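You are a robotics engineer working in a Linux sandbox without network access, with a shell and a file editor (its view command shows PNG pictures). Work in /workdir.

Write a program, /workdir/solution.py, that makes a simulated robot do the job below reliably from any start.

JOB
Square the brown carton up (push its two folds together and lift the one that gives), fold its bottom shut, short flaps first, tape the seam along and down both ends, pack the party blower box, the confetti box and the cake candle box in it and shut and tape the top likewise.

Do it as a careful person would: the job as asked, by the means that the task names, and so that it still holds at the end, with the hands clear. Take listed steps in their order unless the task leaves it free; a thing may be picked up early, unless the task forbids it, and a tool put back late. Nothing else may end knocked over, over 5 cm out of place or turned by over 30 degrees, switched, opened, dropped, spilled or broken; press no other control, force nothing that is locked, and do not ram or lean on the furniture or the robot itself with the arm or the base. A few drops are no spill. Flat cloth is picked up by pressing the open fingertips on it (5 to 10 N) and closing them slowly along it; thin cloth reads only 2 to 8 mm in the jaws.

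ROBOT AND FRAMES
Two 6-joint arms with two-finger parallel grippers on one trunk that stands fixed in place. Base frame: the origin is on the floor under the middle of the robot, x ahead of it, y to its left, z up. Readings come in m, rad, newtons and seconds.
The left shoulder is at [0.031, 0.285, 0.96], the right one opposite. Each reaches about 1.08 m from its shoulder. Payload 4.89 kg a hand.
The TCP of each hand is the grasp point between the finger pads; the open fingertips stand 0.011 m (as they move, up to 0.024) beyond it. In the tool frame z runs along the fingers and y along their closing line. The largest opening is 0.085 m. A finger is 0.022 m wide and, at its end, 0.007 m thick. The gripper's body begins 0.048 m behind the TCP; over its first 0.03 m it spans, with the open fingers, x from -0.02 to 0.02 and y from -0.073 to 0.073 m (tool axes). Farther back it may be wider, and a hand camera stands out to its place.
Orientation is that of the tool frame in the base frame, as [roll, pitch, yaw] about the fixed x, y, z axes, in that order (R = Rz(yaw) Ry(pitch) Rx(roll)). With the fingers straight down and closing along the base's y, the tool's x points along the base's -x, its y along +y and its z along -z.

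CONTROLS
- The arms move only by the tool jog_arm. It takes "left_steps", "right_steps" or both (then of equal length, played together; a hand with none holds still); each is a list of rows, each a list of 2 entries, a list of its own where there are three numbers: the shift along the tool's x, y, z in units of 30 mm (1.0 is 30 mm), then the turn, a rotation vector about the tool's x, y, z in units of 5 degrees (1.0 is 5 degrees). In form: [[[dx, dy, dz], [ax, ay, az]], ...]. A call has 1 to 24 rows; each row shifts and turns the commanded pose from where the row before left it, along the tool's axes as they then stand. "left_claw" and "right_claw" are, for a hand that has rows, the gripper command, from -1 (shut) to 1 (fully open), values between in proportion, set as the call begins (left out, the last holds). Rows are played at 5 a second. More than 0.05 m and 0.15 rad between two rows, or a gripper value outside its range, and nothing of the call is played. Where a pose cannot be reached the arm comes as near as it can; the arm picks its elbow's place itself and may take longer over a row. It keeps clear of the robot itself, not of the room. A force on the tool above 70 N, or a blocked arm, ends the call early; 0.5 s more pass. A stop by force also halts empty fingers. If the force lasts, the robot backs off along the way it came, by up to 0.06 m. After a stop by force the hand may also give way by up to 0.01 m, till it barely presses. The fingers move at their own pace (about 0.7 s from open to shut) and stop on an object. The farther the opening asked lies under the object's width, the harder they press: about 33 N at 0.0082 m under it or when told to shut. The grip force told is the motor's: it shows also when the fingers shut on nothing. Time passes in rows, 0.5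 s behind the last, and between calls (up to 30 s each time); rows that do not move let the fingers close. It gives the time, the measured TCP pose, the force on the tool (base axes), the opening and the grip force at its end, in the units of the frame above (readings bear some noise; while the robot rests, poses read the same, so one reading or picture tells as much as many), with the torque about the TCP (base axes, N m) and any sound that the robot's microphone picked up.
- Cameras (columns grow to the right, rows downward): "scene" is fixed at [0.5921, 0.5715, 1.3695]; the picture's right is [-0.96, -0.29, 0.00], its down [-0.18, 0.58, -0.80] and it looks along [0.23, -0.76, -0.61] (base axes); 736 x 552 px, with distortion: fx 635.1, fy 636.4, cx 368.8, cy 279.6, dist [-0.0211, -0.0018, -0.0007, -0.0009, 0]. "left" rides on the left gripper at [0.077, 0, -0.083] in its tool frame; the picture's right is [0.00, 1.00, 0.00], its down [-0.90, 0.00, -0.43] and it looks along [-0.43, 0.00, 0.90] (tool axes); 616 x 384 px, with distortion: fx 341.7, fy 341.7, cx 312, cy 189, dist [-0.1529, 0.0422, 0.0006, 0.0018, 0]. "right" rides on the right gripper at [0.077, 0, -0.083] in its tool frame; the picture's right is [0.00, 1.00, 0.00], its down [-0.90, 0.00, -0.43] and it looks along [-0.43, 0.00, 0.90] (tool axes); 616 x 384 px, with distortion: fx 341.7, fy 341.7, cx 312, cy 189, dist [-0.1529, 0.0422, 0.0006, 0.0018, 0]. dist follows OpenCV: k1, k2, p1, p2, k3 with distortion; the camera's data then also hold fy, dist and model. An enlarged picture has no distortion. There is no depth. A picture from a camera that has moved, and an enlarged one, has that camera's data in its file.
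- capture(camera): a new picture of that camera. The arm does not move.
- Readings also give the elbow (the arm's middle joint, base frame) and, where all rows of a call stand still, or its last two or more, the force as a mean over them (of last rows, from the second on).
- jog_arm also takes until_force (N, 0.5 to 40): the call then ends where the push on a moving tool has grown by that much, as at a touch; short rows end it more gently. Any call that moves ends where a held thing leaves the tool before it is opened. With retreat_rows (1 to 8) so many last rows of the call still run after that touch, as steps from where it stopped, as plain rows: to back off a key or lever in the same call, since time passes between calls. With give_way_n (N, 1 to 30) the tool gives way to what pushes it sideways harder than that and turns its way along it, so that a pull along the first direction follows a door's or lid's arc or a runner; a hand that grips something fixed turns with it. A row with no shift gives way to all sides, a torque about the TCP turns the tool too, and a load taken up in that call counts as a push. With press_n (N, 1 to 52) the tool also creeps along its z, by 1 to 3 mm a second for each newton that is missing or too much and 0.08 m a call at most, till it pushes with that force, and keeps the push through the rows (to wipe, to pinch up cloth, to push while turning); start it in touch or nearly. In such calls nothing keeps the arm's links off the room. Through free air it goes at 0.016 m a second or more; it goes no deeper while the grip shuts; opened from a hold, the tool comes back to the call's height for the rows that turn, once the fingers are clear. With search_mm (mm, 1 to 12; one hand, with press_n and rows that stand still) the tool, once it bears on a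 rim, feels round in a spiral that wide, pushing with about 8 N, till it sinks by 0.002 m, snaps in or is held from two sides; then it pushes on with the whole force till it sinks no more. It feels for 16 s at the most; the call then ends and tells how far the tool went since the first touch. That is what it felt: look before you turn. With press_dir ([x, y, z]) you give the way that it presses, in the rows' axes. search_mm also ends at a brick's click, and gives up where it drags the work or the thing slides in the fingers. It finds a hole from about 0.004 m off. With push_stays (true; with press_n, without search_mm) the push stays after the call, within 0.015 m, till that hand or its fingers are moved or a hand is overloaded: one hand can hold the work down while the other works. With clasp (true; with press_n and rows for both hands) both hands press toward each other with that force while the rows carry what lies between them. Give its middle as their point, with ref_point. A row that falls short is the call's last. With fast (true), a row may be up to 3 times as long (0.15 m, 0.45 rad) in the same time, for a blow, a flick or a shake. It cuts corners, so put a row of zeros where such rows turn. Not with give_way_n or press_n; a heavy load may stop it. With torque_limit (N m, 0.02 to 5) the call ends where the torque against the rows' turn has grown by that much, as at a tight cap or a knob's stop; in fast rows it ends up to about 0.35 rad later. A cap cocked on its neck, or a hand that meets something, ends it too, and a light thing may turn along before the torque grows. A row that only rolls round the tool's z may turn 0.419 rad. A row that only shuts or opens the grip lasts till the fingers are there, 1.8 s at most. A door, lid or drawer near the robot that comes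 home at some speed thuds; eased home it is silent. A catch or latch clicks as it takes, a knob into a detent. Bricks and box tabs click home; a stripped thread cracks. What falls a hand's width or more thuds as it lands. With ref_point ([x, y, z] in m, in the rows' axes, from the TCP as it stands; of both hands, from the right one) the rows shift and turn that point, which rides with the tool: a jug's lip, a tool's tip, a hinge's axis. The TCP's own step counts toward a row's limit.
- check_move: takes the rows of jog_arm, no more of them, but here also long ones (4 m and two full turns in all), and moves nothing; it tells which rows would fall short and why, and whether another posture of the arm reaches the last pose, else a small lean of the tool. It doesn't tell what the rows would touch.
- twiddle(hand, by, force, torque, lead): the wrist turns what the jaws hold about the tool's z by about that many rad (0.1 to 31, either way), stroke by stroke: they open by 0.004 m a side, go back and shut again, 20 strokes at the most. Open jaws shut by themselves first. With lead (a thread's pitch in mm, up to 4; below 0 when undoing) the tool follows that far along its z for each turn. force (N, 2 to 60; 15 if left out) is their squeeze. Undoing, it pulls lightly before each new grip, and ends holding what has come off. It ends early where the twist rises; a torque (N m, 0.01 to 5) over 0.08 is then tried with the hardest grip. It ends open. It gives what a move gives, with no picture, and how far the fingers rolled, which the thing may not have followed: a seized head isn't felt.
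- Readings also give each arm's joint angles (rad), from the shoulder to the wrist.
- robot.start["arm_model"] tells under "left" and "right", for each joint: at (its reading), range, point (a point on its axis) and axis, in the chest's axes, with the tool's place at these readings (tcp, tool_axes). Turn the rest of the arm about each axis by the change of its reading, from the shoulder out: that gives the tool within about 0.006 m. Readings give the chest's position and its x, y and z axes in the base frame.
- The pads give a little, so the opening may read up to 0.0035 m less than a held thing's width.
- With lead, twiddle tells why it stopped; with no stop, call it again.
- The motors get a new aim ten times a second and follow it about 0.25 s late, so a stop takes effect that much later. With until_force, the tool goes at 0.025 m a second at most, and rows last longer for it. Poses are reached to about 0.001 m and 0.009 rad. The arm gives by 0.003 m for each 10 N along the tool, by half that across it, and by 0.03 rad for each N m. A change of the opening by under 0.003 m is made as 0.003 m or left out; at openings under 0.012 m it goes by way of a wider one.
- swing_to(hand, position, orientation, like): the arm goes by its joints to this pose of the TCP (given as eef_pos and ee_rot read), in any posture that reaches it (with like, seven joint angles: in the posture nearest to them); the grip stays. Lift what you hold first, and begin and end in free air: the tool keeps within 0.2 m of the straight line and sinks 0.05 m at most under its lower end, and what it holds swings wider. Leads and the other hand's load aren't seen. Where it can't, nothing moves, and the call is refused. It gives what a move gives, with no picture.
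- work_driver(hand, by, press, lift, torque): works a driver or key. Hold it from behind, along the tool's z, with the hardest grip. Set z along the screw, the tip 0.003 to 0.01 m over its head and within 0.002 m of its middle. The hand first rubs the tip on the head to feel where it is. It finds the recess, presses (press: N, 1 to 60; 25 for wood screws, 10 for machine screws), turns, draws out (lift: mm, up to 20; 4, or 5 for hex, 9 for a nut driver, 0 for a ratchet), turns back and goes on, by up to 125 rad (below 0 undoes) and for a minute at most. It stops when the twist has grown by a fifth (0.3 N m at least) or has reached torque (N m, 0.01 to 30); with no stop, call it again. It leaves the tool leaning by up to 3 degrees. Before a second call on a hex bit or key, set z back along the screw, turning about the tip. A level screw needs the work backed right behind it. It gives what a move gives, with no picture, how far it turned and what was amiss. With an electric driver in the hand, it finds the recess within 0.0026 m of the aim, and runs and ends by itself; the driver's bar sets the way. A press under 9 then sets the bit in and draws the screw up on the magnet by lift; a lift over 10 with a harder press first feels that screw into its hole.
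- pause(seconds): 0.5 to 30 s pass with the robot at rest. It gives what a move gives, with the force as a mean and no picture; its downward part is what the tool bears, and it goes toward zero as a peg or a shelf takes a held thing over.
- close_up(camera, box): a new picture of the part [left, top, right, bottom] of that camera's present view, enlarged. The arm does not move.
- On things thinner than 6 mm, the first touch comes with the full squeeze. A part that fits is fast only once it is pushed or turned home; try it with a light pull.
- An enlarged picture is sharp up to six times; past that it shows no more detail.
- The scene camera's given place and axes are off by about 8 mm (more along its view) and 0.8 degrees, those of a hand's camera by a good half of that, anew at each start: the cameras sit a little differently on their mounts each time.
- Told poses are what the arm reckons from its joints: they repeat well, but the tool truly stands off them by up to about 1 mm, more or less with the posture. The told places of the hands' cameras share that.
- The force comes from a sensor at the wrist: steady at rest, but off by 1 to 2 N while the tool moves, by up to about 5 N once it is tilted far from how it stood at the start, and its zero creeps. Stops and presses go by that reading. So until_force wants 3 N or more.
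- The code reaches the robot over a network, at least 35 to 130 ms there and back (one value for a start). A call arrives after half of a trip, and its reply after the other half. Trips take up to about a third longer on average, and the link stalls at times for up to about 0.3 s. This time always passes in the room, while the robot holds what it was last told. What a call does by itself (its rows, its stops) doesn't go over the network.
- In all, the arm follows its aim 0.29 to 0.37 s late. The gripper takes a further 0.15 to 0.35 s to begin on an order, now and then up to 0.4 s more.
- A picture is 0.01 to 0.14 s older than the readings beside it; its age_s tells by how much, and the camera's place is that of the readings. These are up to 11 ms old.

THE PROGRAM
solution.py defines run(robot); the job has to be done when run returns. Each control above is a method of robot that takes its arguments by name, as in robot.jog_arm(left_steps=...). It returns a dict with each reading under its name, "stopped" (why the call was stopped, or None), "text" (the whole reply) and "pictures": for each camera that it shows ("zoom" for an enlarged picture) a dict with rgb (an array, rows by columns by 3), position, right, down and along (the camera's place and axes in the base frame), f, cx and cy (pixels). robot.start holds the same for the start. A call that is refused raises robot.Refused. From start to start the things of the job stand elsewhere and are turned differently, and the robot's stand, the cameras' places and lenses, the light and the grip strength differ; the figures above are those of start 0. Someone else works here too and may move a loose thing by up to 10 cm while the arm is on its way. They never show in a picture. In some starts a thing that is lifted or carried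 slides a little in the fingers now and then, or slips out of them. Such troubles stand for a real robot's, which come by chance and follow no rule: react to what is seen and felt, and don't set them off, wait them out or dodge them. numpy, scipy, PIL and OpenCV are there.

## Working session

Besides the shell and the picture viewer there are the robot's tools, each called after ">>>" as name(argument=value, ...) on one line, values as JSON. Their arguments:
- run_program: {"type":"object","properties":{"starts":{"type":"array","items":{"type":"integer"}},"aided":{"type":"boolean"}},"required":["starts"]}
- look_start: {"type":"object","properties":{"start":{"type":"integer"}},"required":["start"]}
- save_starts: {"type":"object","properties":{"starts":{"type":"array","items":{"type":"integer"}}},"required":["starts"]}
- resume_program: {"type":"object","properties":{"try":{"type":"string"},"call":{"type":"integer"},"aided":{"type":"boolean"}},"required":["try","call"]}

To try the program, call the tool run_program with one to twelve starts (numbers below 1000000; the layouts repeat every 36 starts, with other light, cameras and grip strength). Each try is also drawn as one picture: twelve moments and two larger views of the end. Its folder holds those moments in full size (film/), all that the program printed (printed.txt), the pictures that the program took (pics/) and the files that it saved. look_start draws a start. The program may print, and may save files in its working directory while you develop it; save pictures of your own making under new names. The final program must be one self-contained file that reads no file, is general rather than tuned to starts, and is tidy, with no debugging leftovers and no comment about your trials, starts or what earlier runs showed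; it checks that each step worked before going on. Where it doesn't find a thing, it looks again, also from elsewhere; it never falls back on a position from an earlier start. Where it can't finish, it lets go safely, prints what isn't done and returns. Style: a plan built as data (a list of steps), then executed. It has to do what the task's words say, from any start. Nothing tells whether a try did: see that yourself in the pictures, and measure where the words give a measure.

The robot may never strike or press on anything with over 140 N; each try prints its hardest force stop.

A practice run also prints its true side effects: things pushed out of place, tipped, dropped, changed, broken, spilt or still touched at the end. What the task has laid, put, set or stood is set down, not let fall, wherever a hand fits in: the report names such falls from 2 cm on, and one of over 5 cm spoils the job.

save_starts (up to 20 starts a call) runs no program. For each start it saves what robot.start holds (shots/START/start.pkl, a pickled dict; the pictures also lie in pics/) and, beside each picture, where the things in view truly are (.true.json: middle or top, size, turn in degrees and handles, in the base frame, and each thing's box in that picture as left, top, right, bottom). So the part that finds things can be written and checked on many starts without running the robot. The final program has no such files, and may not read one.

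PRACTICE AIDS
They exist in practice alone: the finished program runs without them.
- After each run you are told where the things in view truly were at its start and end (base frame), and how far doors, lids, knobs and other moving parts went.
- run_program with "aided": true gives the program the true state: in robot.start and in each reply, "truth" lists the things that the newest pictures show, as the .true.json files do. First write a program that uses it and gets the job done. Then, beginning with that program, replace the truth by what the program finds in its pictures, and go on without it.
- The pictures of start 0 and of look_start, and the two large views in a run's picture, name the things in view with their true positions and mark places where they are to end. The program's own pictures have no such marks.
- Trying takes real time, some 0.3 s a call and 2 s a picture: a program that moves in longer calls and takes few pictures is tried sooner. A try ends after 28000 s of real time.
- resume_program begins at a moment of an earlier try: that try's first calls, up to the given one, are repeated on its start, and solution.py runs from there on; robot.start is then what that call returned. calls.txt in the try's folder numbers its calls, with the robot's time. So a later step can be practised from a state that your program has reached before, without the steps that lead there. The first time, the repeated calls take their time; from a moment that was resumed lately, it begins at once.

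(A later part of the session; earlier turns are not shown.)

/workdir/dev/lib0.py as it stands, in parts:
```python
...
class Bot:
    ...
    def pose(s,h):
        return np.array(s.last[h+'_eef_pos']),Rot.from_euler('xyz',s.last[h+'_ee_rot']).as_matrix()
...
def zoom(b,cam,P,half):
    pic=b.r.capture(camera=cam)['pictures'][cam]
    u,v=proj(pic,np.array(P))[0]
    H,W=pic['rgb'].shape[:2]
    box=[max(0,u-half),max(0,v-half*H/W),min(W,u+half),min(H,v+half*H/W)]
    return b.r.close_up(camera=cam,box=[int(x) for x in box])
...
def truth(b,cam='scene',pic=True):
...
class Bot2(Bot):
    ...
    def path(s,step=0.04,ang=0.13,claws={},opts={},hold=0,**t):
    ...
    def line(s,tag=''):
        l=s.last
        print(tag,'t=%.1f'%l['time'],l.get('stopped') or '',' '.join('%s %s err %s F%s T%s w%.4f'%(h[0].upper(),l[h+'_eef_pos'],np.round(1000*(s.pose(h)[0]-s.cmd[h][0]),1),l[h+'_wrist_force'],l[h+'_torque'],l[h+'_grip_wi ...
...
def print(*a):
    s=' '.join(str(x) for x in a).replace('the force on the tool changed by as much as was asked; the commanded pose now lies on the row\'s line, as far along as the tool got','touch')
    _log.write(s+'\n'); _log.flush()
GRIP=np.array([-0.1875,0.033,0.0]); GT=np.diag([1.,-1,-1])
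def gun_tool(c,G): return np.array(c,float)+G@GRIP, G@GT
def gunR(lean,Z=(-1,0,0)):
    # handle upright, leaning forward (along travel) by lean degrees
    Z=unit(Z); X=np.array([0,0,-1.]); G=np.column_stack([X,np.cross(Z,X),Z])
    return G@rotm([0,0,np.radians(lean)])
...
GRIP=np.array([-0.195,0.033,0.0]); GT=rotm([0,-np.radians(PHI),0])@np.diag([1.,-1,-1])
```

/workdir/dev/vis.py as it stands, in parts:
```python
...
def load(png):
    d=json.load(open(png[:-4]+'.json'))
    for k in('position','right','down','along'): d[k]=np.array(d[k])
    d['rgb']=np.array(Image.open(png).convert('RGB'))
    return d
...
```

View /workdir/v/a.jpg

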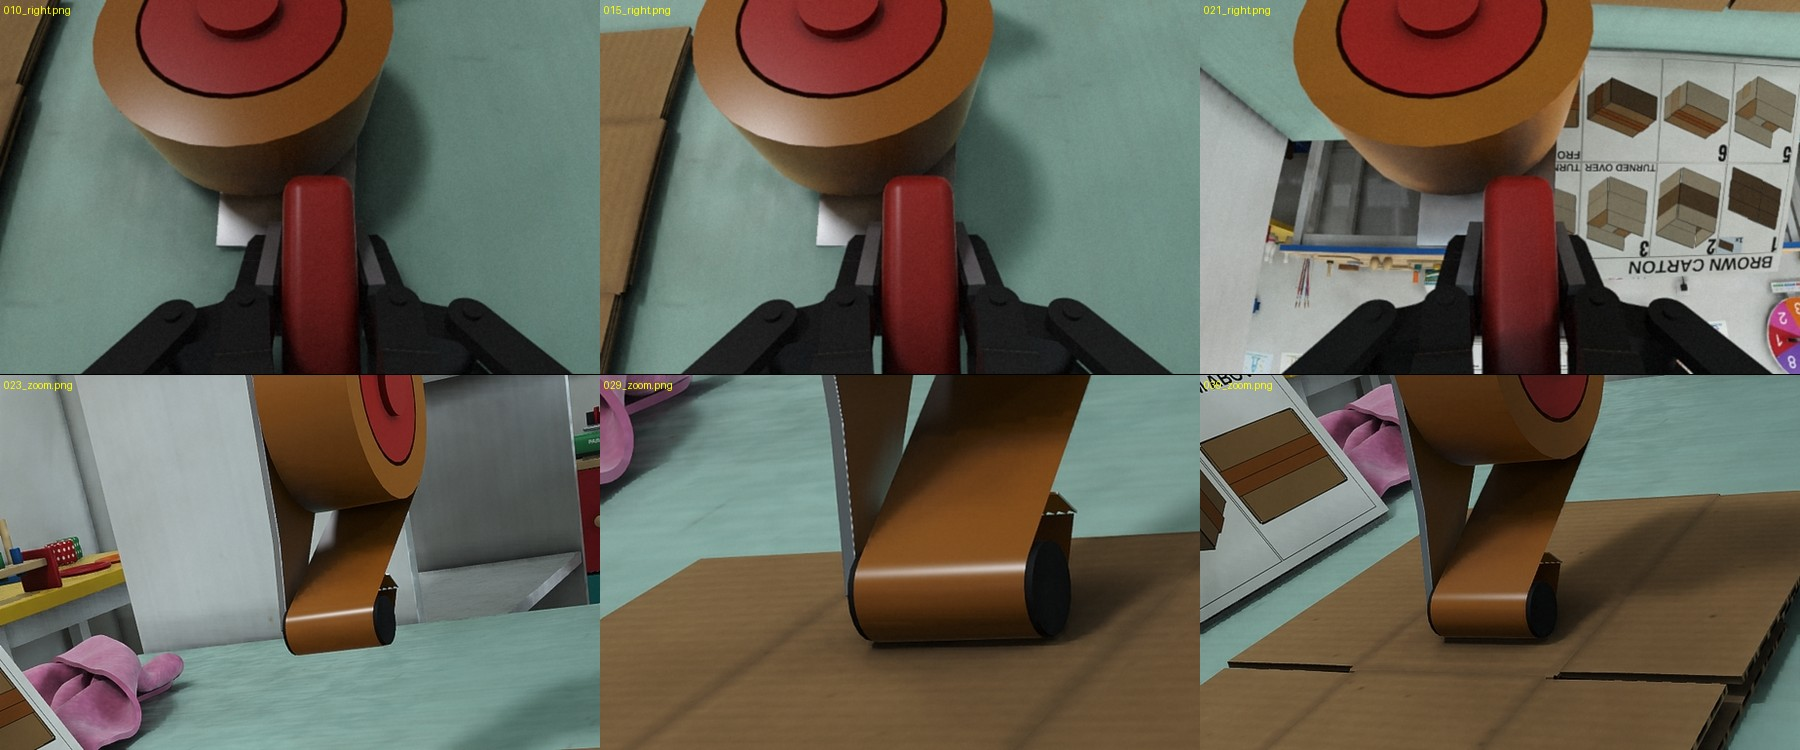

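```bash
cd /workdir; ls; ls dev runs; cat dev/lib0.py; echo ------; cat dev/e1.py
```

```text
dev
pics
runs
shots
solution.py
start0
v
dev:
e1.py
last.sh
layouts.py
lib0.py
mont.py
show.sh
vis.py
zm.sh

runs:
003_start9
004_start9
005_start9
006_start9
007_start9
008_start9
009_start9
010_start9
011_start9
012_start9
013_start9
014_start9
015_start9
016_start9
import numpy as np, cv2, time
from scipy.spatial.transform import Rotation as Rot
np.set_printoptions(precision=4, suppress=True, linewidth=200)
def unit(v):
    v=np.asarray(v,float); return v/np.linalg.norm(v)
def frame(z,y=None,x=None):
    z=unit(z)
    if y is not None:
        y=np.asarray(y,float); y=unit(y-z*(y@z)); x=np.cross(y,z)
    else:
        x=np.asarray(x,float); x=unit(x-z*(x@z)); y=np.cross(z,x)
    return np.column_stack([x,y,z])
class Bot:
    def __init__(s,robot):
        s.r=robot; s.last=robot.start
    def pose(s,h):
        return np.array(s.last[h+'_eef_pos']),Rot.from_euler('xyz',s.last[h+'_ee_rot']).as_matrix()
    def show(s,tag=''):
        l=s.last
        print(tag,'t=%.1f'%l['time'],l.get('stopped'))
        for h in('left','right'):
            print('   ',h,l[h+'_eef_pos'],l[h+'_ee_rot'],'F',l[h+'_wrist_force'],'T',l[h+'_torque'],'w',l[h+'_grip_width'],l[h+'_gripper_force'])
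    def goto(s,step=0.04,ang=0.13,claws={},opts={},**t):
        n=1;P={}
        for h,(p,R) in t.items():
            p0,R0=s.pose(h)
            rv=Rot.from_matrix(R0.T@R).as_rotvec()
            n=max(n,int(np.ceil(np.linalg.norm(p-p0)/step)),int(np.ceil(np.linalg.norm(rv)/ang)))
            P[h]=(p0,R0,np.array(p)-p0,rv)
        rows={}
        for h,(p0,R0,d,rv) in P.items():
            rows[h]=[[((R0@Rot.from_rotvec(rv*i/n).as_matrix()).T@d/n/0.03).tolist(),(np.degrees(rv)/n/5).tolist()] for i in range(n)]
        for k in range(0,n,24):
            a={h+'_steps':rows[h][k:k+24] for h in rows}
            a.update({h+'_claw':c for h,c in claws.items()})
            s.last=s.r.jog_arm(**a,**opts)
            if s.last['stopped']: break
        return s.last
def proj(pic,P):
    P=np.atleast_2d(P)-pic['position']
    x=P@pic['right']/(P@pic['along']); y=P@pic['down']/(P@pic['along'])
    if pic.get('dist') is not None:
        k1,k2,p1,p2,k3=pic['dist']; r=x*x+y*y; g=1+k1*r+k2*r*r+k3*r**3
        x,y=x*g+2*p1*x*y+p2*(r+2*x*x), y*g+p1*(r+2*y*y)+2*p2*x*y
    return np.column_stack([pic['cx']+pic['f']*x,pic['cy']+pic.get('fy',pic['f'])*y])
def zoom(b,cam,P,half):
    pic=b.r.capture(camera=cam)['pictures'][cam]
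    u,v=proj(pic,np.array(P))[0]
    H,W=pic['rgb'].shape[:2]
    box=[max(0,u-half),max(0,v-half*H/W),min(W,u+half),min(H,v+half*H/W)]
    return b.r.close_up(camera=cam,box=[int(x) for x in box])
def lookat(P,eye,up):
    # tool pose whose camera sits at eye and looks at P; picture right = up
    a=unit(np.array(P)-eye); r=unit(np.array(up)-a*(np.array(up)@a)); d=np.cross(a,r)
    Ct=np.column_stack([[0,1,0],[-0.903,0,-0.43],[-0.43,0,0.903]])
    R=Rot.from_matrix(np.column_stack([r,d,a])@Ct.T).as_matrix()
    return np.array(eye)-R@np.array([0.077,0,-0.083]),R
def rotm(v): return Rot.from_rotvec(v).as_matrix()
class Arm:
    def __init__(s,start,h):
        m=start['arm_model'][h]; c=np.array(start['chest position'])
        k=[0,1,3,4,5,6]
        s.at=np.array(m['at'])[k]; s.rng=np.array(m['range'])[k]
        s.pt=np.array(m['point'])[k]+c; s.ax=np.array([unit(m['axis'][i]) for i in k])
        s.tcp=np.array(m['tcp'])+c; s.R=Rot.from_matrix(np.array(m['tool_axes']).T).as_matrix()
    def fk(s,q):
        R=np.eye(3); t=np.zeros(3); pts=[];axs=[]
        for i in range(6):
            pts.append(R@s.pt[i]+t); axs.append(R@s.ax[i])
            Ri=cv2.Rodrigues(s.ax[i]*(q[i]-s.at[i]))[0]
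            t=t+R@(s.pt[i]-Ri@s.pt[i]); R=R@Ri
        return R@s.tcp+t,R@s.R,np.array(pts),np.array(axs)
    def ik(s,p,R,q,it=40):
        q=np.array(q,float)
        for _ in range(it):
            p0,R0,pts,axs=s.fk(q)
            e=np.r_[p-p0,0.3*cv2.Rodrigues(R@R0.T)[0].ravel()]
            if np.linalg.norm(e)<2e-4: return q,True
            J=np.vstack([np.cross(axs,p0-pts).T,0.3*axs.T])
            d=J.T@np.linalg.solve(J@J.T+1e-4*np.eye(6),e)
            q=np.clip(q+d*min(1,0.4/np.abs(d).max()),s.rng[:,0],s.rng[:,1])
        return q,False
def truth(b,cam='scene',pic=True):
    if pic: r=b.r.capture(camera=cam)
    else: r=b.last
    T={t['name']:t for t in r.get('truth',[])}
    out=[]
    for n,t in T.items():
        if n=='brown carton' or n=='red tape gun': out.append('%s %s yaw %s tilt %s'%(n,t['centre'],t['yaw'],t['tilt']))
        elif 'now' in t: out.append('%s %.0f'%(''.join(w[0] for w in n.split()[2:]),t['now']))
    print('  T:',' | '.join(sorted(out)))
    return T
def interp(a,b,t):
    return a[0]+(np.array(b[0])-a[0])*t, a[1]@rotm(Rot.from_matrix(a[1].T@b[1]).as_rotvec()*t)
class Bot2(Bot):
    def __init__(s,robot):
        super().__init__(robot); s.cmd={h:s.pose(h) for h in('left','right')}
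    def path(s,step=0.04,ang=0.13,claws={},opts={},hold=0,**t):
        # t: hand -> list of poses (equal length)
        t={h:(v if isinstance(v,list) else [v]) for h,v in t.items()}
        seq={h:[s.cmd[h]] for h in t}
        for k in range(len(next(iter(t.values())))):
            n=1
            for h in t:
                a=seq[h][-1];g=t[h][k]
                n=max(n,int(np.ceil(np.linalg.norm(np.array(g[0])-a[0])/step-1e-6)),int(np.ceil(Rot.from_matrix(a[1].T@g[1]).magnitude()/ang-1e-6)))
            for h in t:
                a=seq[h][-1]
                seq[h]+=[interp(a,t[h][k],(i+1)/n) for i in range(n)]
        for h in t: seq[h]+=[seq[h][-1]]*hold
        rows={h:[[(a[1].T@(g[0]-a[0])/0.03).tolist(),(np.degrees(Rot.from_matrix(a[1].T@g[1]).as_rotvec())/5).tolist()] for a,g in zip(q,q[1:])] for h,q in seq.items()}
        N=len(next(iter(rows.values())))
        for k in range(0,N,24):
            a={h+'_steps':rows[h][k:k+24] for h in rows}
            a.update({h+'_claw':c for h,c in claws.items()})
            s.last=s.r.jog_arm(**a,**opts)
            for h in t: s.cmd[h]=seq[h][min(k+24,N)]
            if s.last['stopped'] or 'press_n' in opts:
                for h in (s.cmd if s.last['stopped'] else t): s.cmd[h]=s.pose(h)
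                if s.last['stopped']: break
        return s.last
    def line(s,tag=''):
        l=s.last
        print(tag,'t=%.1f'%l['time'],l.get('stopped') or '',' '.join('%s %s err %s F%s T%s w%.4f'%(h[0].upper(),l[h+'_eef_pos'],np.round(1000*(s.pose(h)[0]-s.cmd[h][0]),1),l[h+'_wrist_force'],l[h+'_torque'],l[h+'_grip_width']) for h in('left','right')))
def tipz(w): return 0.011+0.013*(1-(w/0.085)**2)
def at(tip,R,off): return np.array(tip,float)-R@np.array(off,float),R
def sd(a): return np.sin(np.radians(a))
def cd(a): return np.cos(np.radians(a))
import builtins
_log=open('log.txt','w')
def print(*a):
    s=' '.join(str(x) for x in a).replace('the force on the tool changed by as much as was asked; the commanded pose now lies on the row\'s line, as far along as the tool got','touch')
    _log.write(s+'\n'); _log.flush()
GRIP=np.array([-0.1875,0.033,0.0]); GT=np.diag([1.,-1,-1])
def gun_tool(c,G): return np.array(c,float)+G@GRIP, G@GT
def gunR(lean,Z=(-1,0,0)):
    # handle upright, leaning forward (along travel) by lean degrees
    Z=unit(Z); X=np.array([0,0,-1.]); G=np.column_stack([X,np.cross(Z,X),Z])
    return G@rotm([0,0,np.radians(lean)])
PHI=45
GRIP=np.array([-0.195,0.033,0.0]); GT=rotm([0,-np.radians(PHI),0])@np.diag([1.,-1,-1])
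------
def run(robot):
    b=Bot2(robot)
    D=frame([0,0,-1],y=[0,1,0])
    c0=np.array([0.9325,-0.630,0.769])
    p,R=gun_tool(c0,np.eye(3)); print(R)
    Rz=lambda a: rotm([0,0,np.radians(a)])
    b.path(right=[(p+[0,0,0.2],Rz(-90)@D),(p+[0,0,0.18],Rz(180)@D),(p+[0,0,0.1],R)],claws=dict(right=0.3)); b.line(); print(b.last['right_joint angles'])
    b.path(left=lookat([0.78,-0.33,0.77],np.array([0.52,0.05,0.88]),[-1,-1,0]))
    b.path(right=(p+[0,0,0.02],R)); b.line()
    b.path(right=(p+[0,0,-0.006],R),opts=dict(until_force=4),step=0.004); b.line('down')
    b.path(right=b.cmd['right'],claws=dict(right=-1),hold=5); b.line('grip'); print(b.last['right_gripper_force'])
    robot.capture(camera='right')
    b.path(right=(p+[0,0,0.03],R),hold=3); b.line('lift'); truth(b)
    b.last=robot.pause(seconds=6); b.line(); truth(b,'right')
    b.path(right=[(p+[0,0,0.25],R),([0.7,-0.55,1.1],Rz(180)@D),([0.7,-0.55,1.1],Rz(-90)@D),([0.72,-0.5,1.1],D),gun_tool([0.78,-0.42,0.83],gunR(0))],hold=3); b.line('up'); print(b.last['right_joint angles']); truth(b,'right')
    zoom(b,'left',[0.78,-0.42,0.86],90)
    def tip():
        p,R=b.pose('right'); return p-R@GT.T@GRIP
    b.path(right=gun_tool([0.78,-0.36,0.78],gunR(0)))
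    b.path(right=gun_tool([0.78,-0.36,0.74],gunR(0)),opts=dict(until_force=4),step=0.004); b.line('touch'); c=tip(); print(c)
    z=c[2]
    b.path(right=gun_tool([0.78,-0.36,z-0.004],gunR(0)),hold=3); b.line('press')
    zoom(b,'left',[0.78,-0.36,0.77],50)
    for y in [-0.355,-0.35,-0.34,-0.32,-0.29,-0.26]:
        b.path(right=gun_tool([0.78,y,z-0.004],gunR(0)),step=0.01); b.line(y); print(tip())
    truth(b)
    zoom(b,'left',[0.78,-0.30,0.77],100)
```

```bash
cd /workdir; cat dev/last.sh dev/show.sh dev/zm.sh dev/mont.py dev/vis.py dev/layouts.py; cat runs/016*/calls.txt | tail -40; cat runs/016*/log.txt | tail -40
```

```text
ls -d /workdir/runs/*/ | sort -t/ -k4 -n | tail -1
cd $(sh /workdir/dev/last.sh); cut -c1-400 log.txt | sed 's/brown carton/C/; s/ [a-z][tb]f -*0 |//g'
cd $(sh /workdir/dev/last.sh)/pics; rm -f /workdir/v/a.jpg; python3 /workdir/dev/mont.py /workdir/v/a.jpg ${1:-3} ${2:-600} $(ls *${3:-zoom}.png | sed -n "${4:-1,99p}")
import sys
from PIL import Image,ImageDraw
def mont(files,out,cols=3,w=616):
    ims=[Image.open(f).convert('RGB') for f in files]
    ims=[i.resize((w,int(i.height*w/i.width)),Image.LANCZOS) for i in ims]
    h=max(i.height for i in ims); rows=(len(ims)+cols-1)//cols
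    M=Image.new('RGB',(cols*w,rows*h))
    for k,(i,f) in enumerate(zip(ims,files)):
        ImageDraw.Draw(i).text((4,4),f.split('/')[-1],fill=(255,255,0))
        M.paste(i,((k%cols)*w,(k//cols)*h))
    M.save(out,quality=90)
if __name__=='__main__':
    mont(sys.argv[4:],sys.argv[1],int(sys.argv[2]),int(sys.argv[3]))
import json,numpy as np,cv2
from PIL import Image
def load(png):
    d=json.load(open(png[:-4]+'.json'))
    for k in('position','right','down','along'): d[k]=np.array(d[k])
    d['rgb']=np.array(Image.open(png).convert('RGB'))
    return d
def proj(pic,P):
    P=np.atleast_2d(P)-pic['position']
    x=P@pic['right']/(P@pic['along']); y=P@pic['down']/(P@pic['along'])
    if pic.get('dist') is not None:
        k1,k2,p1,p2,k3=pic['dist']; r=x*x+y*y; g=1+k1*r+k2*r*r+k3*r**3
        x,y=x*g+2*p1*x*y+p2*(r+2*x*x), y*g+p1*(r+2*y*y)+2*p2*x*y
    return np.column_stack([pic['cx']+pic['f']*x,pic['cy']+pic.get('fy',pic['f'])*y])
def rect(pic,o,u,v,ur,vr,res,grid=0.01):
    us=np.arange(ur[0],ur[1],res); vs=np.arange(vr[0],vr[1],res)
    U,V=np.meshgrid(us,vs)
    P=np.array(o)+U.reshape(-1,1)*np.array(u)+V.reshape(-1,1)*np.array(v)
    q=proj(pic,P).astype(np.float32).reshape(*U.shape,2)
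    im=cv2.remap(pic['rgb'],q[...,0],q[...,1],cv2.INTER_CUBIC)
    if grid:
        ov=im.copy()
        for k in range(int(np.ceil(ur[0]/grid)),int(ur[1]/grid)+1):
            x=int(round((k*grid-ur[0])/res)); cv2.line(ov,(x,0),(x,im.shape[0]),(0,255,255) if k%5==0 else (255,255,255),1)
            if k%5==0: cv2.putText(im,'%d'%round(k*grid*1000),(x+2,12),0,0.4,(255,255,0),1);cv2.putText(ov,'%d'%round(k*grid*1000),(x+2,12),0,0.4,(255,255,0),1)
        for k in range(int(np.ceil(vr[0]/grid)),int(vr[1]/grid)+1):
            y=int(round((k*grid-vr[0])/res)); cv2.line(ov,(0,y),(im.shape[1],y),(0,255,255) if k%5==0 else (255,255,255),1)
            if k%5==0: cv2.putText(im,'%d'%round(k*grid*1000),(2,y-2),0,0.4,(255,255,0),1);cv2.putText(ov,'%d'%round(k*grid*1000),(2,y-2),0,0.4,(255,255,0),1)
        im=cv2.addWeighted(im,0.7,ov,0.3,0)
    return im
import json,pickle,numpy as np,cv2
def things(s):
    T={}
    for c in ['scene','left','right']:
        for t in json.load(open(f'/workdir/shots/{s}/pics/000_{c}.true.json'))['things']: T[t['name']]=t
    return T
def start(s): return pickle.load(open(f'/workdir/shots/{s}/start.pkl','rb'))
1 5.5 s jog_arm
2 8.1 s jog_arm
3 12.4 s jog_arm
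4 13.6 s jog_arm
5 15.7 s jog_arm
6 18.2 s jog_arm
7 18.3 s capture
8 19.9 s jog_arm
9 19.9 s capture
10 26.6 s pause
11 26.6 s capture
12 32.2 s jog_arm
13 38.0 s jog_arm
14 38.9 s jog_arm
15 39.0 s capture
16 39.1 s capture
17 39.2 s close_up
18 40.4 s jog_arm
19 42.3 s jog_arm
20 43.9 s jog_arm
21 44.0 s capture
22 44.0 s close_up
23 45.0 s jog_arm
24 45.9 s jog_arm
25 46.8 s jog_arm
26 48.0 s jog_arm
27 49.3 s jog_arm
28 50.6 s jog_arm
29 50.7 s capture
30 50.8 s capture
31 50.9 s close_up
[[ 0.7071  0.      0.7071]
 [ 0.     -1.      0.    ]
 [ 0.7071  0.     -0.7071]]
 t=8.1  L [0.6599, 0.2238, 1.0414] err [ 0.  -0.1  0.1] F[0.3, -0.4, 0.5] T[0.06, 0.05, 0.0] w0.0853 R [0.7372, -0.5969, 0.8691] err [-0.3  0.1  0.1] F[-0.8, -0.7, 0.7] T[0.0, 0.05, 0.04] w0.0553
[-0.59, 0.595, 0.0, 2.0, 3.286, 1.166, 2.698]
 t=13.6  L [0.5846, 0.001, 0.8494] err [10.9 32.1 27.4] F[-1.5, -1.6, 1.0] T[0.16, 0.14, 0.26] w0.0853 R [0.7376, -0.597, 0.7891] err [0.1 0.  0.1] F[-0.5, -0.1, 0.4] T[-0.06, 0.03, -0.02] w0.0553
down t=15.7  L [0.5846, 0.0009, 0.8494] err [10.9 32.  27.4] F[-1.6, -1.6, 1.1] T[0.19, 0.14, 0.27] w0.0853 R [0.737, -0.5971, 0.7636] err [-0.5 -0.1  0.6] F[-0.4, -0.4, 1.8] T[-0.02, 0.18, 0.02] w0.0553
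grip t=18.2  L [0.5845, 0.0009, 0.8494] err [10.8 32.  27.4] F[-1.8, -1.3, 1.2] T[0.19, 0.14, 0.27] w0.0853 R [0.7369, -0.5971, 0.7643] err [-0.6 -0.1  1.3] F[0.3, -1.9, 4.6] T[0.16, 0.18, -0.08] w0.0248
36.5
lift t=19.9  L [0.5846, 0.0008, 0.8493] err [10.9 31.9 27.3] F[-1.3, -2.0, 1.0] T[0.17, 0.13, 0.25] w0.0853 R [0.7371, -0.5967, 0.7989] err [-0.4  0.3 -0.1] F[-0.9, -0.7, -3.7] T[-0.09, 0.32, 0.03] w0.0248
  T: bbf 0 | brown carton [0.78, -0.185, 0.742] yaw -90.0 tilt 0 | btf 0 | bw 178 | fbf 0 | lbf 0 | ltf 0 | lw 2 | red tape gun [0.79, -0.58, 0.804] yaw 0.0 tilt 0 | rtf -0 | rw 2
 t=26.6  L [0.5847, 0.0008, 0.8493] err [11.  31.9 27.3] F[-1.4, -1.8, 1.3] T[0.21, 0.16, 0.25] w0.0853 R [0.7371, -0.5971, 0.7997] err [-0.4 -0.1  0.7] F[-0.6, -0.2, -3.7] T[-0.13, 0.35, -0.02] w0.0248
  T: bbf 0 | brown carton [0.78, -0.185, 0.742] yaw -90.0 tilt 0 | btf 0 | bw 178 | fbf 0 | lbf 0 | lw 2 | rbf -0 | red tape gun [0.79, -0.58, 0.805] yaw 0.0 tilt 1 | rtf -0 | rw 2
up t=38.9  L [0.5847, 0.0008, 0.8493] err [11.  31.9 27.3] F[-1.4, -1.3, 1.1] T[0.18, 0.14, 0.23] w0.0853 R [0.7803, -0.4532, 1.0254] err [ 0.3 -0.2  0.4] F[-0.6, -0.2, -3.4] T[0.03, 0.05, -0.01] w0.0248
[-0.305, 0.349, 0.0, 1.854, 2.962, 1.358, -0.22]
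  T: bbf 0 | brown carton [0.78, -0.185, 0.742] yaw -90.0 tilt 0 | btf 0 | bw 178 | fbf 0 | ftf 0 | lbf 0 | ltf 0 | lw 2 | red tape gun [0.776, -0.471, 0.972] yaw -157.0 tilt 90
touch t=42.3 stopped in row 7 (right hand): touch L [0.5847, 0.0009, 0.8493] err [0. 0. 0.] F[-1.9, -1.7, 1.1] T[0.17, 0.15, 0.32] w0.0853 R [0.7805, -0.3938, 0.9568] err [0. 0. 0.] F[-0.9, -0.4, -1.8] T[0.12, 0.02, 0.02] w0.0248
[ 0.7801 -0.3607  0.7618]
press t=43.9  L [0.5845, 0.0009, 0.8494] err [-0.2  0.   0.1] F[-1.7, -1.6, 0.9] T[0.16, 0.13, 0.28] w0.0853 R [0.7797, -0.393, 0.9568] err [-0.3  0.   4. ] F[-1.1, -1.1, 4.8] T[0.15, 0.07, 0.02] w0.0245
-0.355 t=45.0  L [0.5845, 0.0009, 0.8494] err [-0.2  0.   0.1] F[-1.5, -1.5, 1.0] T[0.17, 0.14, 0.26] w0.0853 R [0.78, -0.3878, 0.9571] err [0.  0.2 4.3] F[-1.1, -1.5, 5.3] T[0.05, -0.01, -0.01] w0.0245
[ 0.7809 -0.3546  0.7621]
-0.35 t=45.9  L [0.5845, 0.0009, 0.8494] err [-0.2  0.   0.1] F[-1.7, -1.4, 1.2] T[0.2, 0.14, 0.28] w0.0853 R [0.7792, -0.383, 0.9574] err [-0.8  0.   4.6] F[-0.6, -1.9, 5.1] T[0.17, 0.07, 0.05] w0.0245
[ 0.7801 -0.3495  0.7625]
-0.34 t=46.8  L [0.5845, 0.0008, 0.8494] err [-0.2 -0.1  0.1] F[-1.7, -1.6, 1.2] T[0.19, 0.16, 0.29] w0.0853 R [0.7796, -0.3734, 0.9575] err [-0.4 -0.4  4.7] F[-1.0, -2.1, 5.7] T[0.13, -0.01, 0.05] w0.0245
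[ 0.7806 -0.3402  0.7625]
-0.32 t=48.0  L [0.5844, 0.0009, 0.8495] err [-0.3  0.   0.2] F[-1.7, -1.6, 1.1] T[0.17, 0.14, 0.27] w0.0853 R [0.7795, -0.3527, 0.9585] err [-0.5  0.3  5.7] F[-0.6, -2.7, 8.1] T[0.24, 0.04, 0.08] w0.0245
[ 0.7805 -0.3189  0.7636]
-0.29 t=49.3  L [0.5844, 0.0009, 0.8495] err [-0.3  0.   0.2] F[-1.7, -1.7, 1.0] T[0.15, 0.14, 0.29] w0.0853 R [0.7791, -0.3234, 0.959] err [-0.9 -0.4  6.2] F[-0.3, -1.4, 8.6] T[0.23, 0.12, 0.0] w0.0245
[ 0.7802 -0.2892  0.7642]
-0.26 t=50.6  L [0.5844, 0.0009, 0.8495] err [-0.3  0.   0.2] F[-1.8, -1.5, 1.1] T[0.18, 0.15, 0.29] w0.0853 R [0.7794, -0.2931, 0.959] err [-0.6 -0.1  6.2] F[-0.1, -2.0, 8.4] T[0.28, 0.04, 0.05] w0.0245
[ 0.7805 -0.2589  0.7642]
  T: bbf 0 | brown carton [0.78, -0.185, 0.742] yaw -90.0 tilt 0 | btf 0 | bw 178 | fbf 0 | ftf 0 | lbf 0 | ltf 0 | lw 2 | red tape gun [0.775, -0.311, 0.906] yaw 87.0 tilt 90
```

```bash
cd /workdir; ls runs/016*/pics runs/016*/film; sh dev/zm.sh 2 900 zoom
```

```text
runs/016_start9/film:
00_0s.png
01_6s.png
02_12s.png
03_18s.png
04_20s.png
05_27s.png
06_32s.png
07_38s.png
08_44s.png
09_49s.png
10_51s.png
11_51s.png

runs/016_start9/pics:
000_left.json
000_left.png
000_right.json
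000_right.png
000_scene.json
000_scene.png
010_right.json
010_right.png
012_scene.json
012_scene.png
015_right.json
015_right.png
021_right.json
021_right.png
022_left.json
022_left.png
023_zoom.json
023_zoom.png
028_left.json
028_left.png
029_zoom.json
029_zoom.png
037_scene.json
037_scene.png
038_left.json
038_left.png
039_zoom.json
039_zoom.png
```

View /workdir/v/a.jpg

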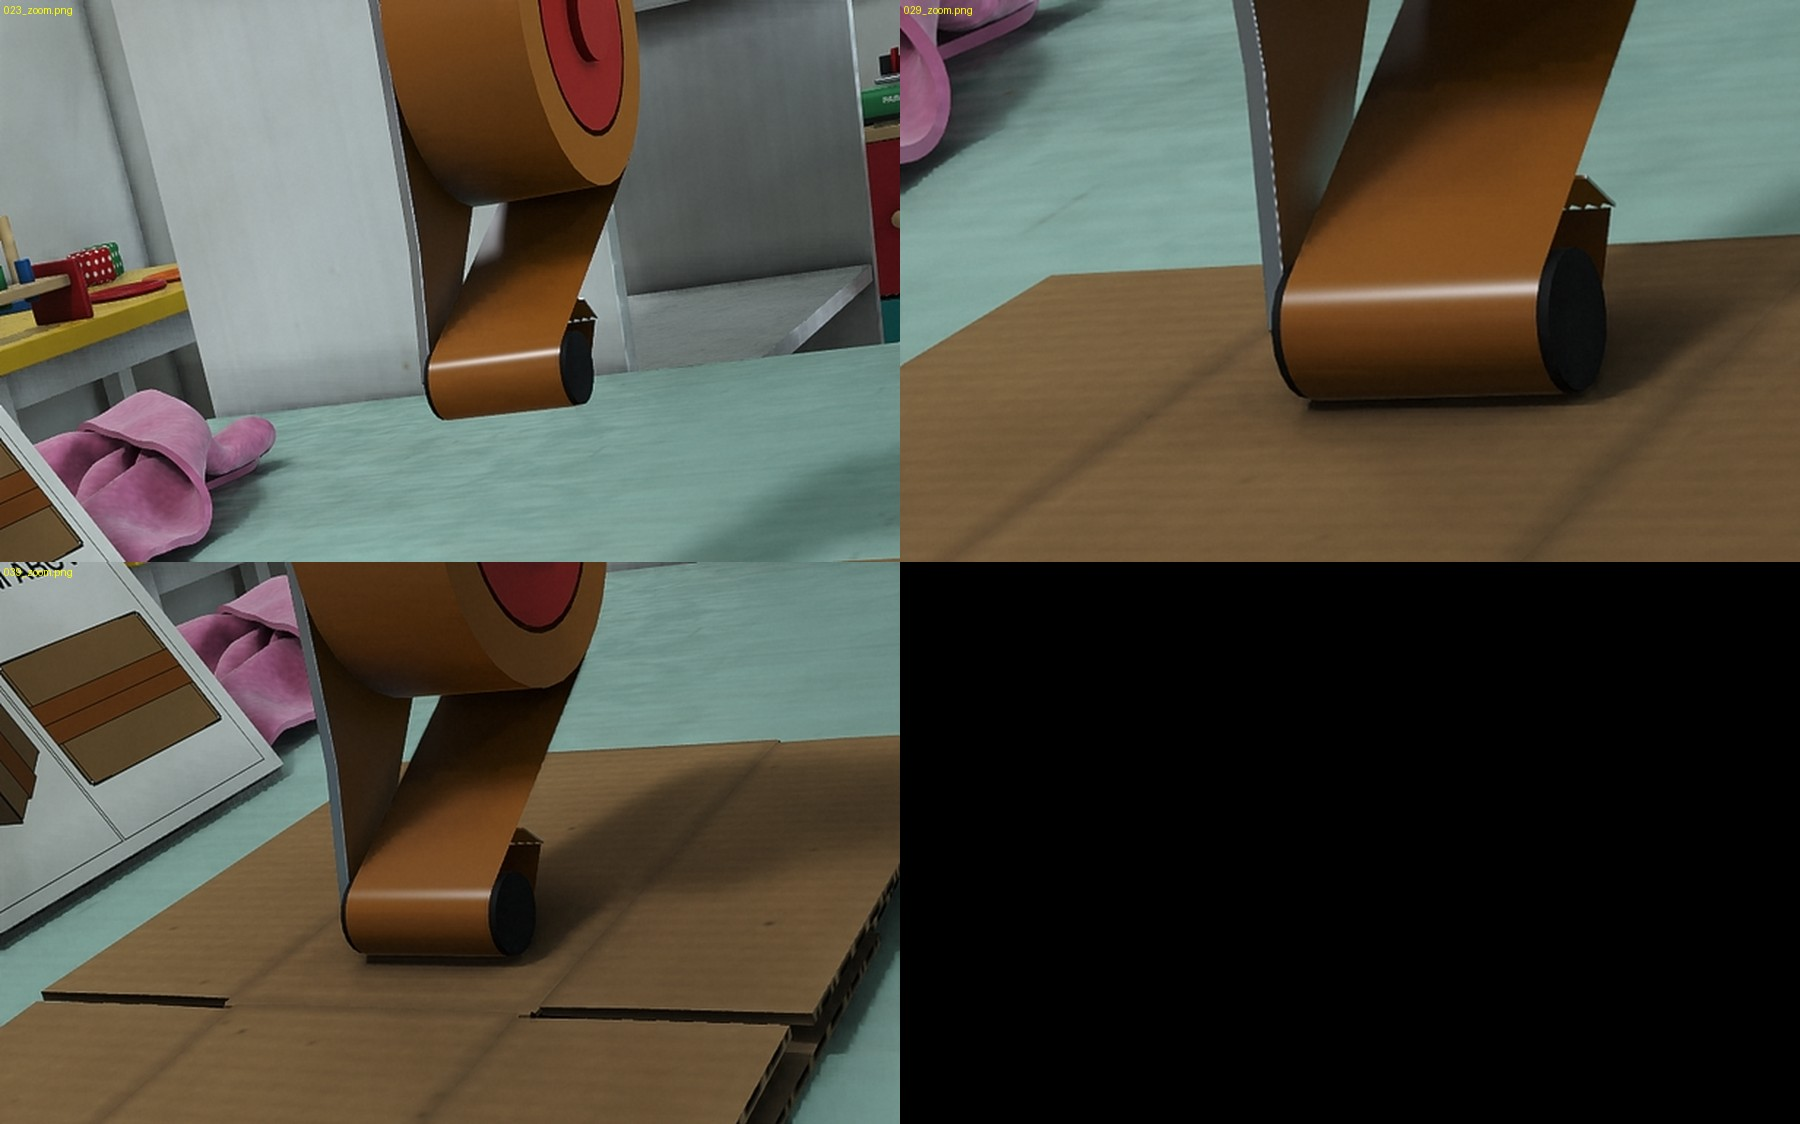

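View /workdir/start0/pics/000_scene.png

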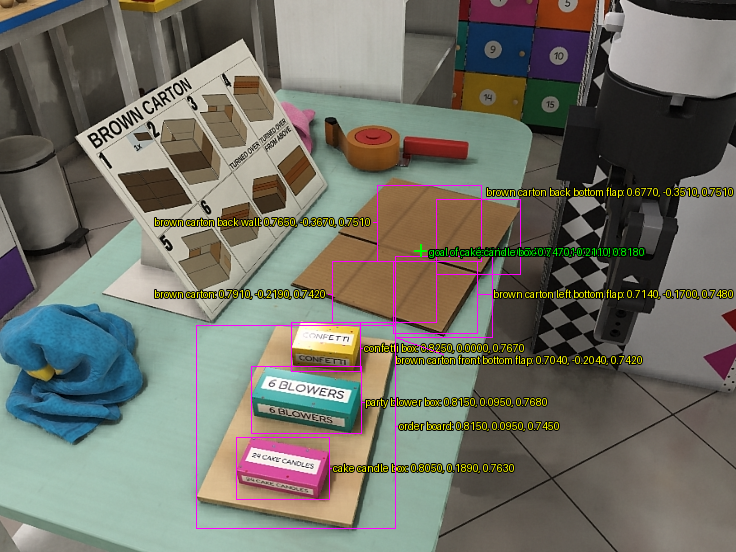

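```bash
cd /workdir; cat runs/016*/printed.txt | tail -30; python3 - <<'E'
import json
for s in [0,9]:
    d=json.load(open(f'/workdir/shots/{s}/pics/000_scene.true.json'))
    for k in d:
        if k!='things': print(k,d[k])
    for t in d['things']: print(t)
    break
E
```

```text
time_s 0.0
{'name': 'brown carton', 'centre': [0.791, -0.219, 0.742], 'size': [0.22, 0.101, 0.004], 'yaw': -100.0, 'tilt': 0, 'foot_top_z': [0.74, 0.743], 'box': [332, 261, 436, 322]}
{'name': 'party blower box', 'centre': [0.815, 0.095, 0.768], 'size': [0.12, 0.05, 0.035], 'yaw': -176.0, 'tilt': 0, 'foot_top_z': [0.751, 0.786], 'box': [251, 366, 361, 433]}
{'name': 'brown carton inside', 'top': [0.747, -0.211, 0.818], 'size': [0.208, 0.138], 'yaw': -100.0}
{'name': 'confetti box', 'centre': [0.825, 0.0, 0.767], 'size': [0.08, 0.052, 0.032], 'yaw': -172.0, 'tilt': 0, 'foot_top_z': [0.751, 0.783], 'box': [291, 322, 360, 371]}
{'name': 'cake candle box', 'centre': [0.805, 0.189, 0.763], 'size': [0.09, 0.045, 0.024], 'yaw': -176.0, 'tilt': 0, 'foot_top_z': [0.751, 0.775], 'box': [236, 437, 329, 499]}
{'name': 'brown carton back bottom flap', 'centre': [0.677, -0.351, 0.751], 'handles': [[0.642, -0.381, 0.751]], 'moves': 'turns', 'axis': [-0.18, -0.98, 0.0], 'pivot': [0.715, -0.358, 0.751], 'now': 0.0, 'shut_open': [90.0, 0.0], 'box': [436, 199, 520, 274]}
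{'name': 'brown carton back wall', 'centre': [0.765, -0.367, 0.751], 'moves': 'turns', 'axis': [-0.98, 0.18, 0.0], 'pivot': [0.745, -0.475, 0.749], 'now': 178.0, 'shut_open': [90.0, 0.0], 'box': [377, 185, 481, 261]}
{'name': 'brown carton front bottom flap', 'centre': [0.704, -0.204, 0.742], 'handles': [[0.681, -0.163, 0.742]], 'moves': 'turns', 'axis': [0.18, 0.98, 0.0], 'pivot': [0.741, -0.21, 0.742], 'now': 0.0, 'shut_open': [90.0, 0.0], 'box': [395, 256, 492, 337]}
{'name': 'brown carton left bottom flap', 'centre': [0.714, -0.17, 0.748], 'handles': [[0.68, -0.188, 0.749]], 'moves': 'turns', 'axis': [-0.18, -0.98, 0.03], 'pivot': [0.751, -0.176, 0.748], 'now': 0.0, 'shut_open': [90.0, 0.0], 'box': [393, 261, 477, 333]}
{'name': 'order board', 'centre': [0.815, 0.095, 0.745], 'size': [0.17, 0.28, 0.011], 'yaw': -174.0, 'tilt': 0, 'foot_top_z': [0.74, 0.751], 'box': [196, 325, 395, 528]}
```

View /workdir/runs/016_start9/film.png

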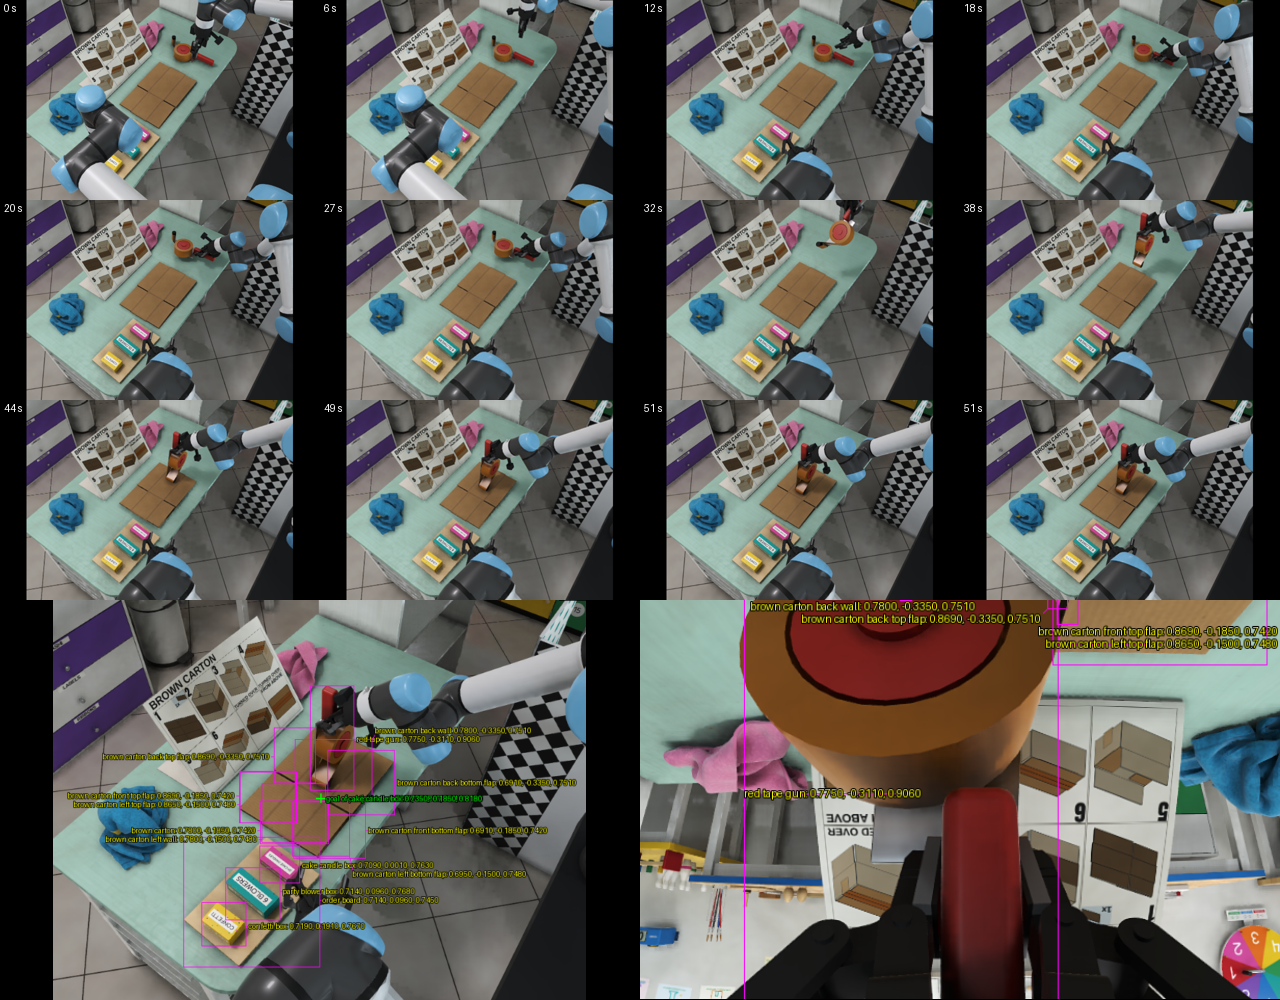

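```bash
cd /workdir/dev; cat > e1.py <<'E'
def run(robot):
    b=Bot2(robot)
    def tip():
        p,R=b.pose('right'); return p-R@GT.T@GRIP
    for lean in [30,60,-35]:
        b.path(right=gun_tool([0.78,-0.38,0.80],gunR(lean))); b.line('lean %d'%lean); print(b.last['right_joint angles'])
        b.path(right=gun_tool([0.78,-0.38,0.775],gunR(lean)))
        b.path(right=gun_tool([0.78,-0.38,0.74],gunR(lean)),opts=dict(until_force=4),step=0.004); b.line('touch'); c=tip(); print(c)
        z=c[2]
        b.path(right=gun_tool([0.78,-0.38,z-0.008],gunR(lean)),hold=8); b.line('press')
        zoom(b,'left',[0.78,-0.37,0.77],60)
        for y in [-0.37,-0.35,-0.32]:
            b.path(right=gun_tool([0.78,y,z-0.008],gunR(lean)),step=0.005); b.line(y); print(tip())
        b.path(right=gun_tool([0.78,y,z+0.015],gunR(lean)),step=0.005); b.line('lift'); print(tip())
        zoom(b,'left',[0.78,-0.35,0.77],60)
        truth(b)
E
cat lib0.py e1.py > ../solution.py; sed -i 's/^def run(robot):/def run(robot):/' ../solution.py
```

```text
(no output)
```

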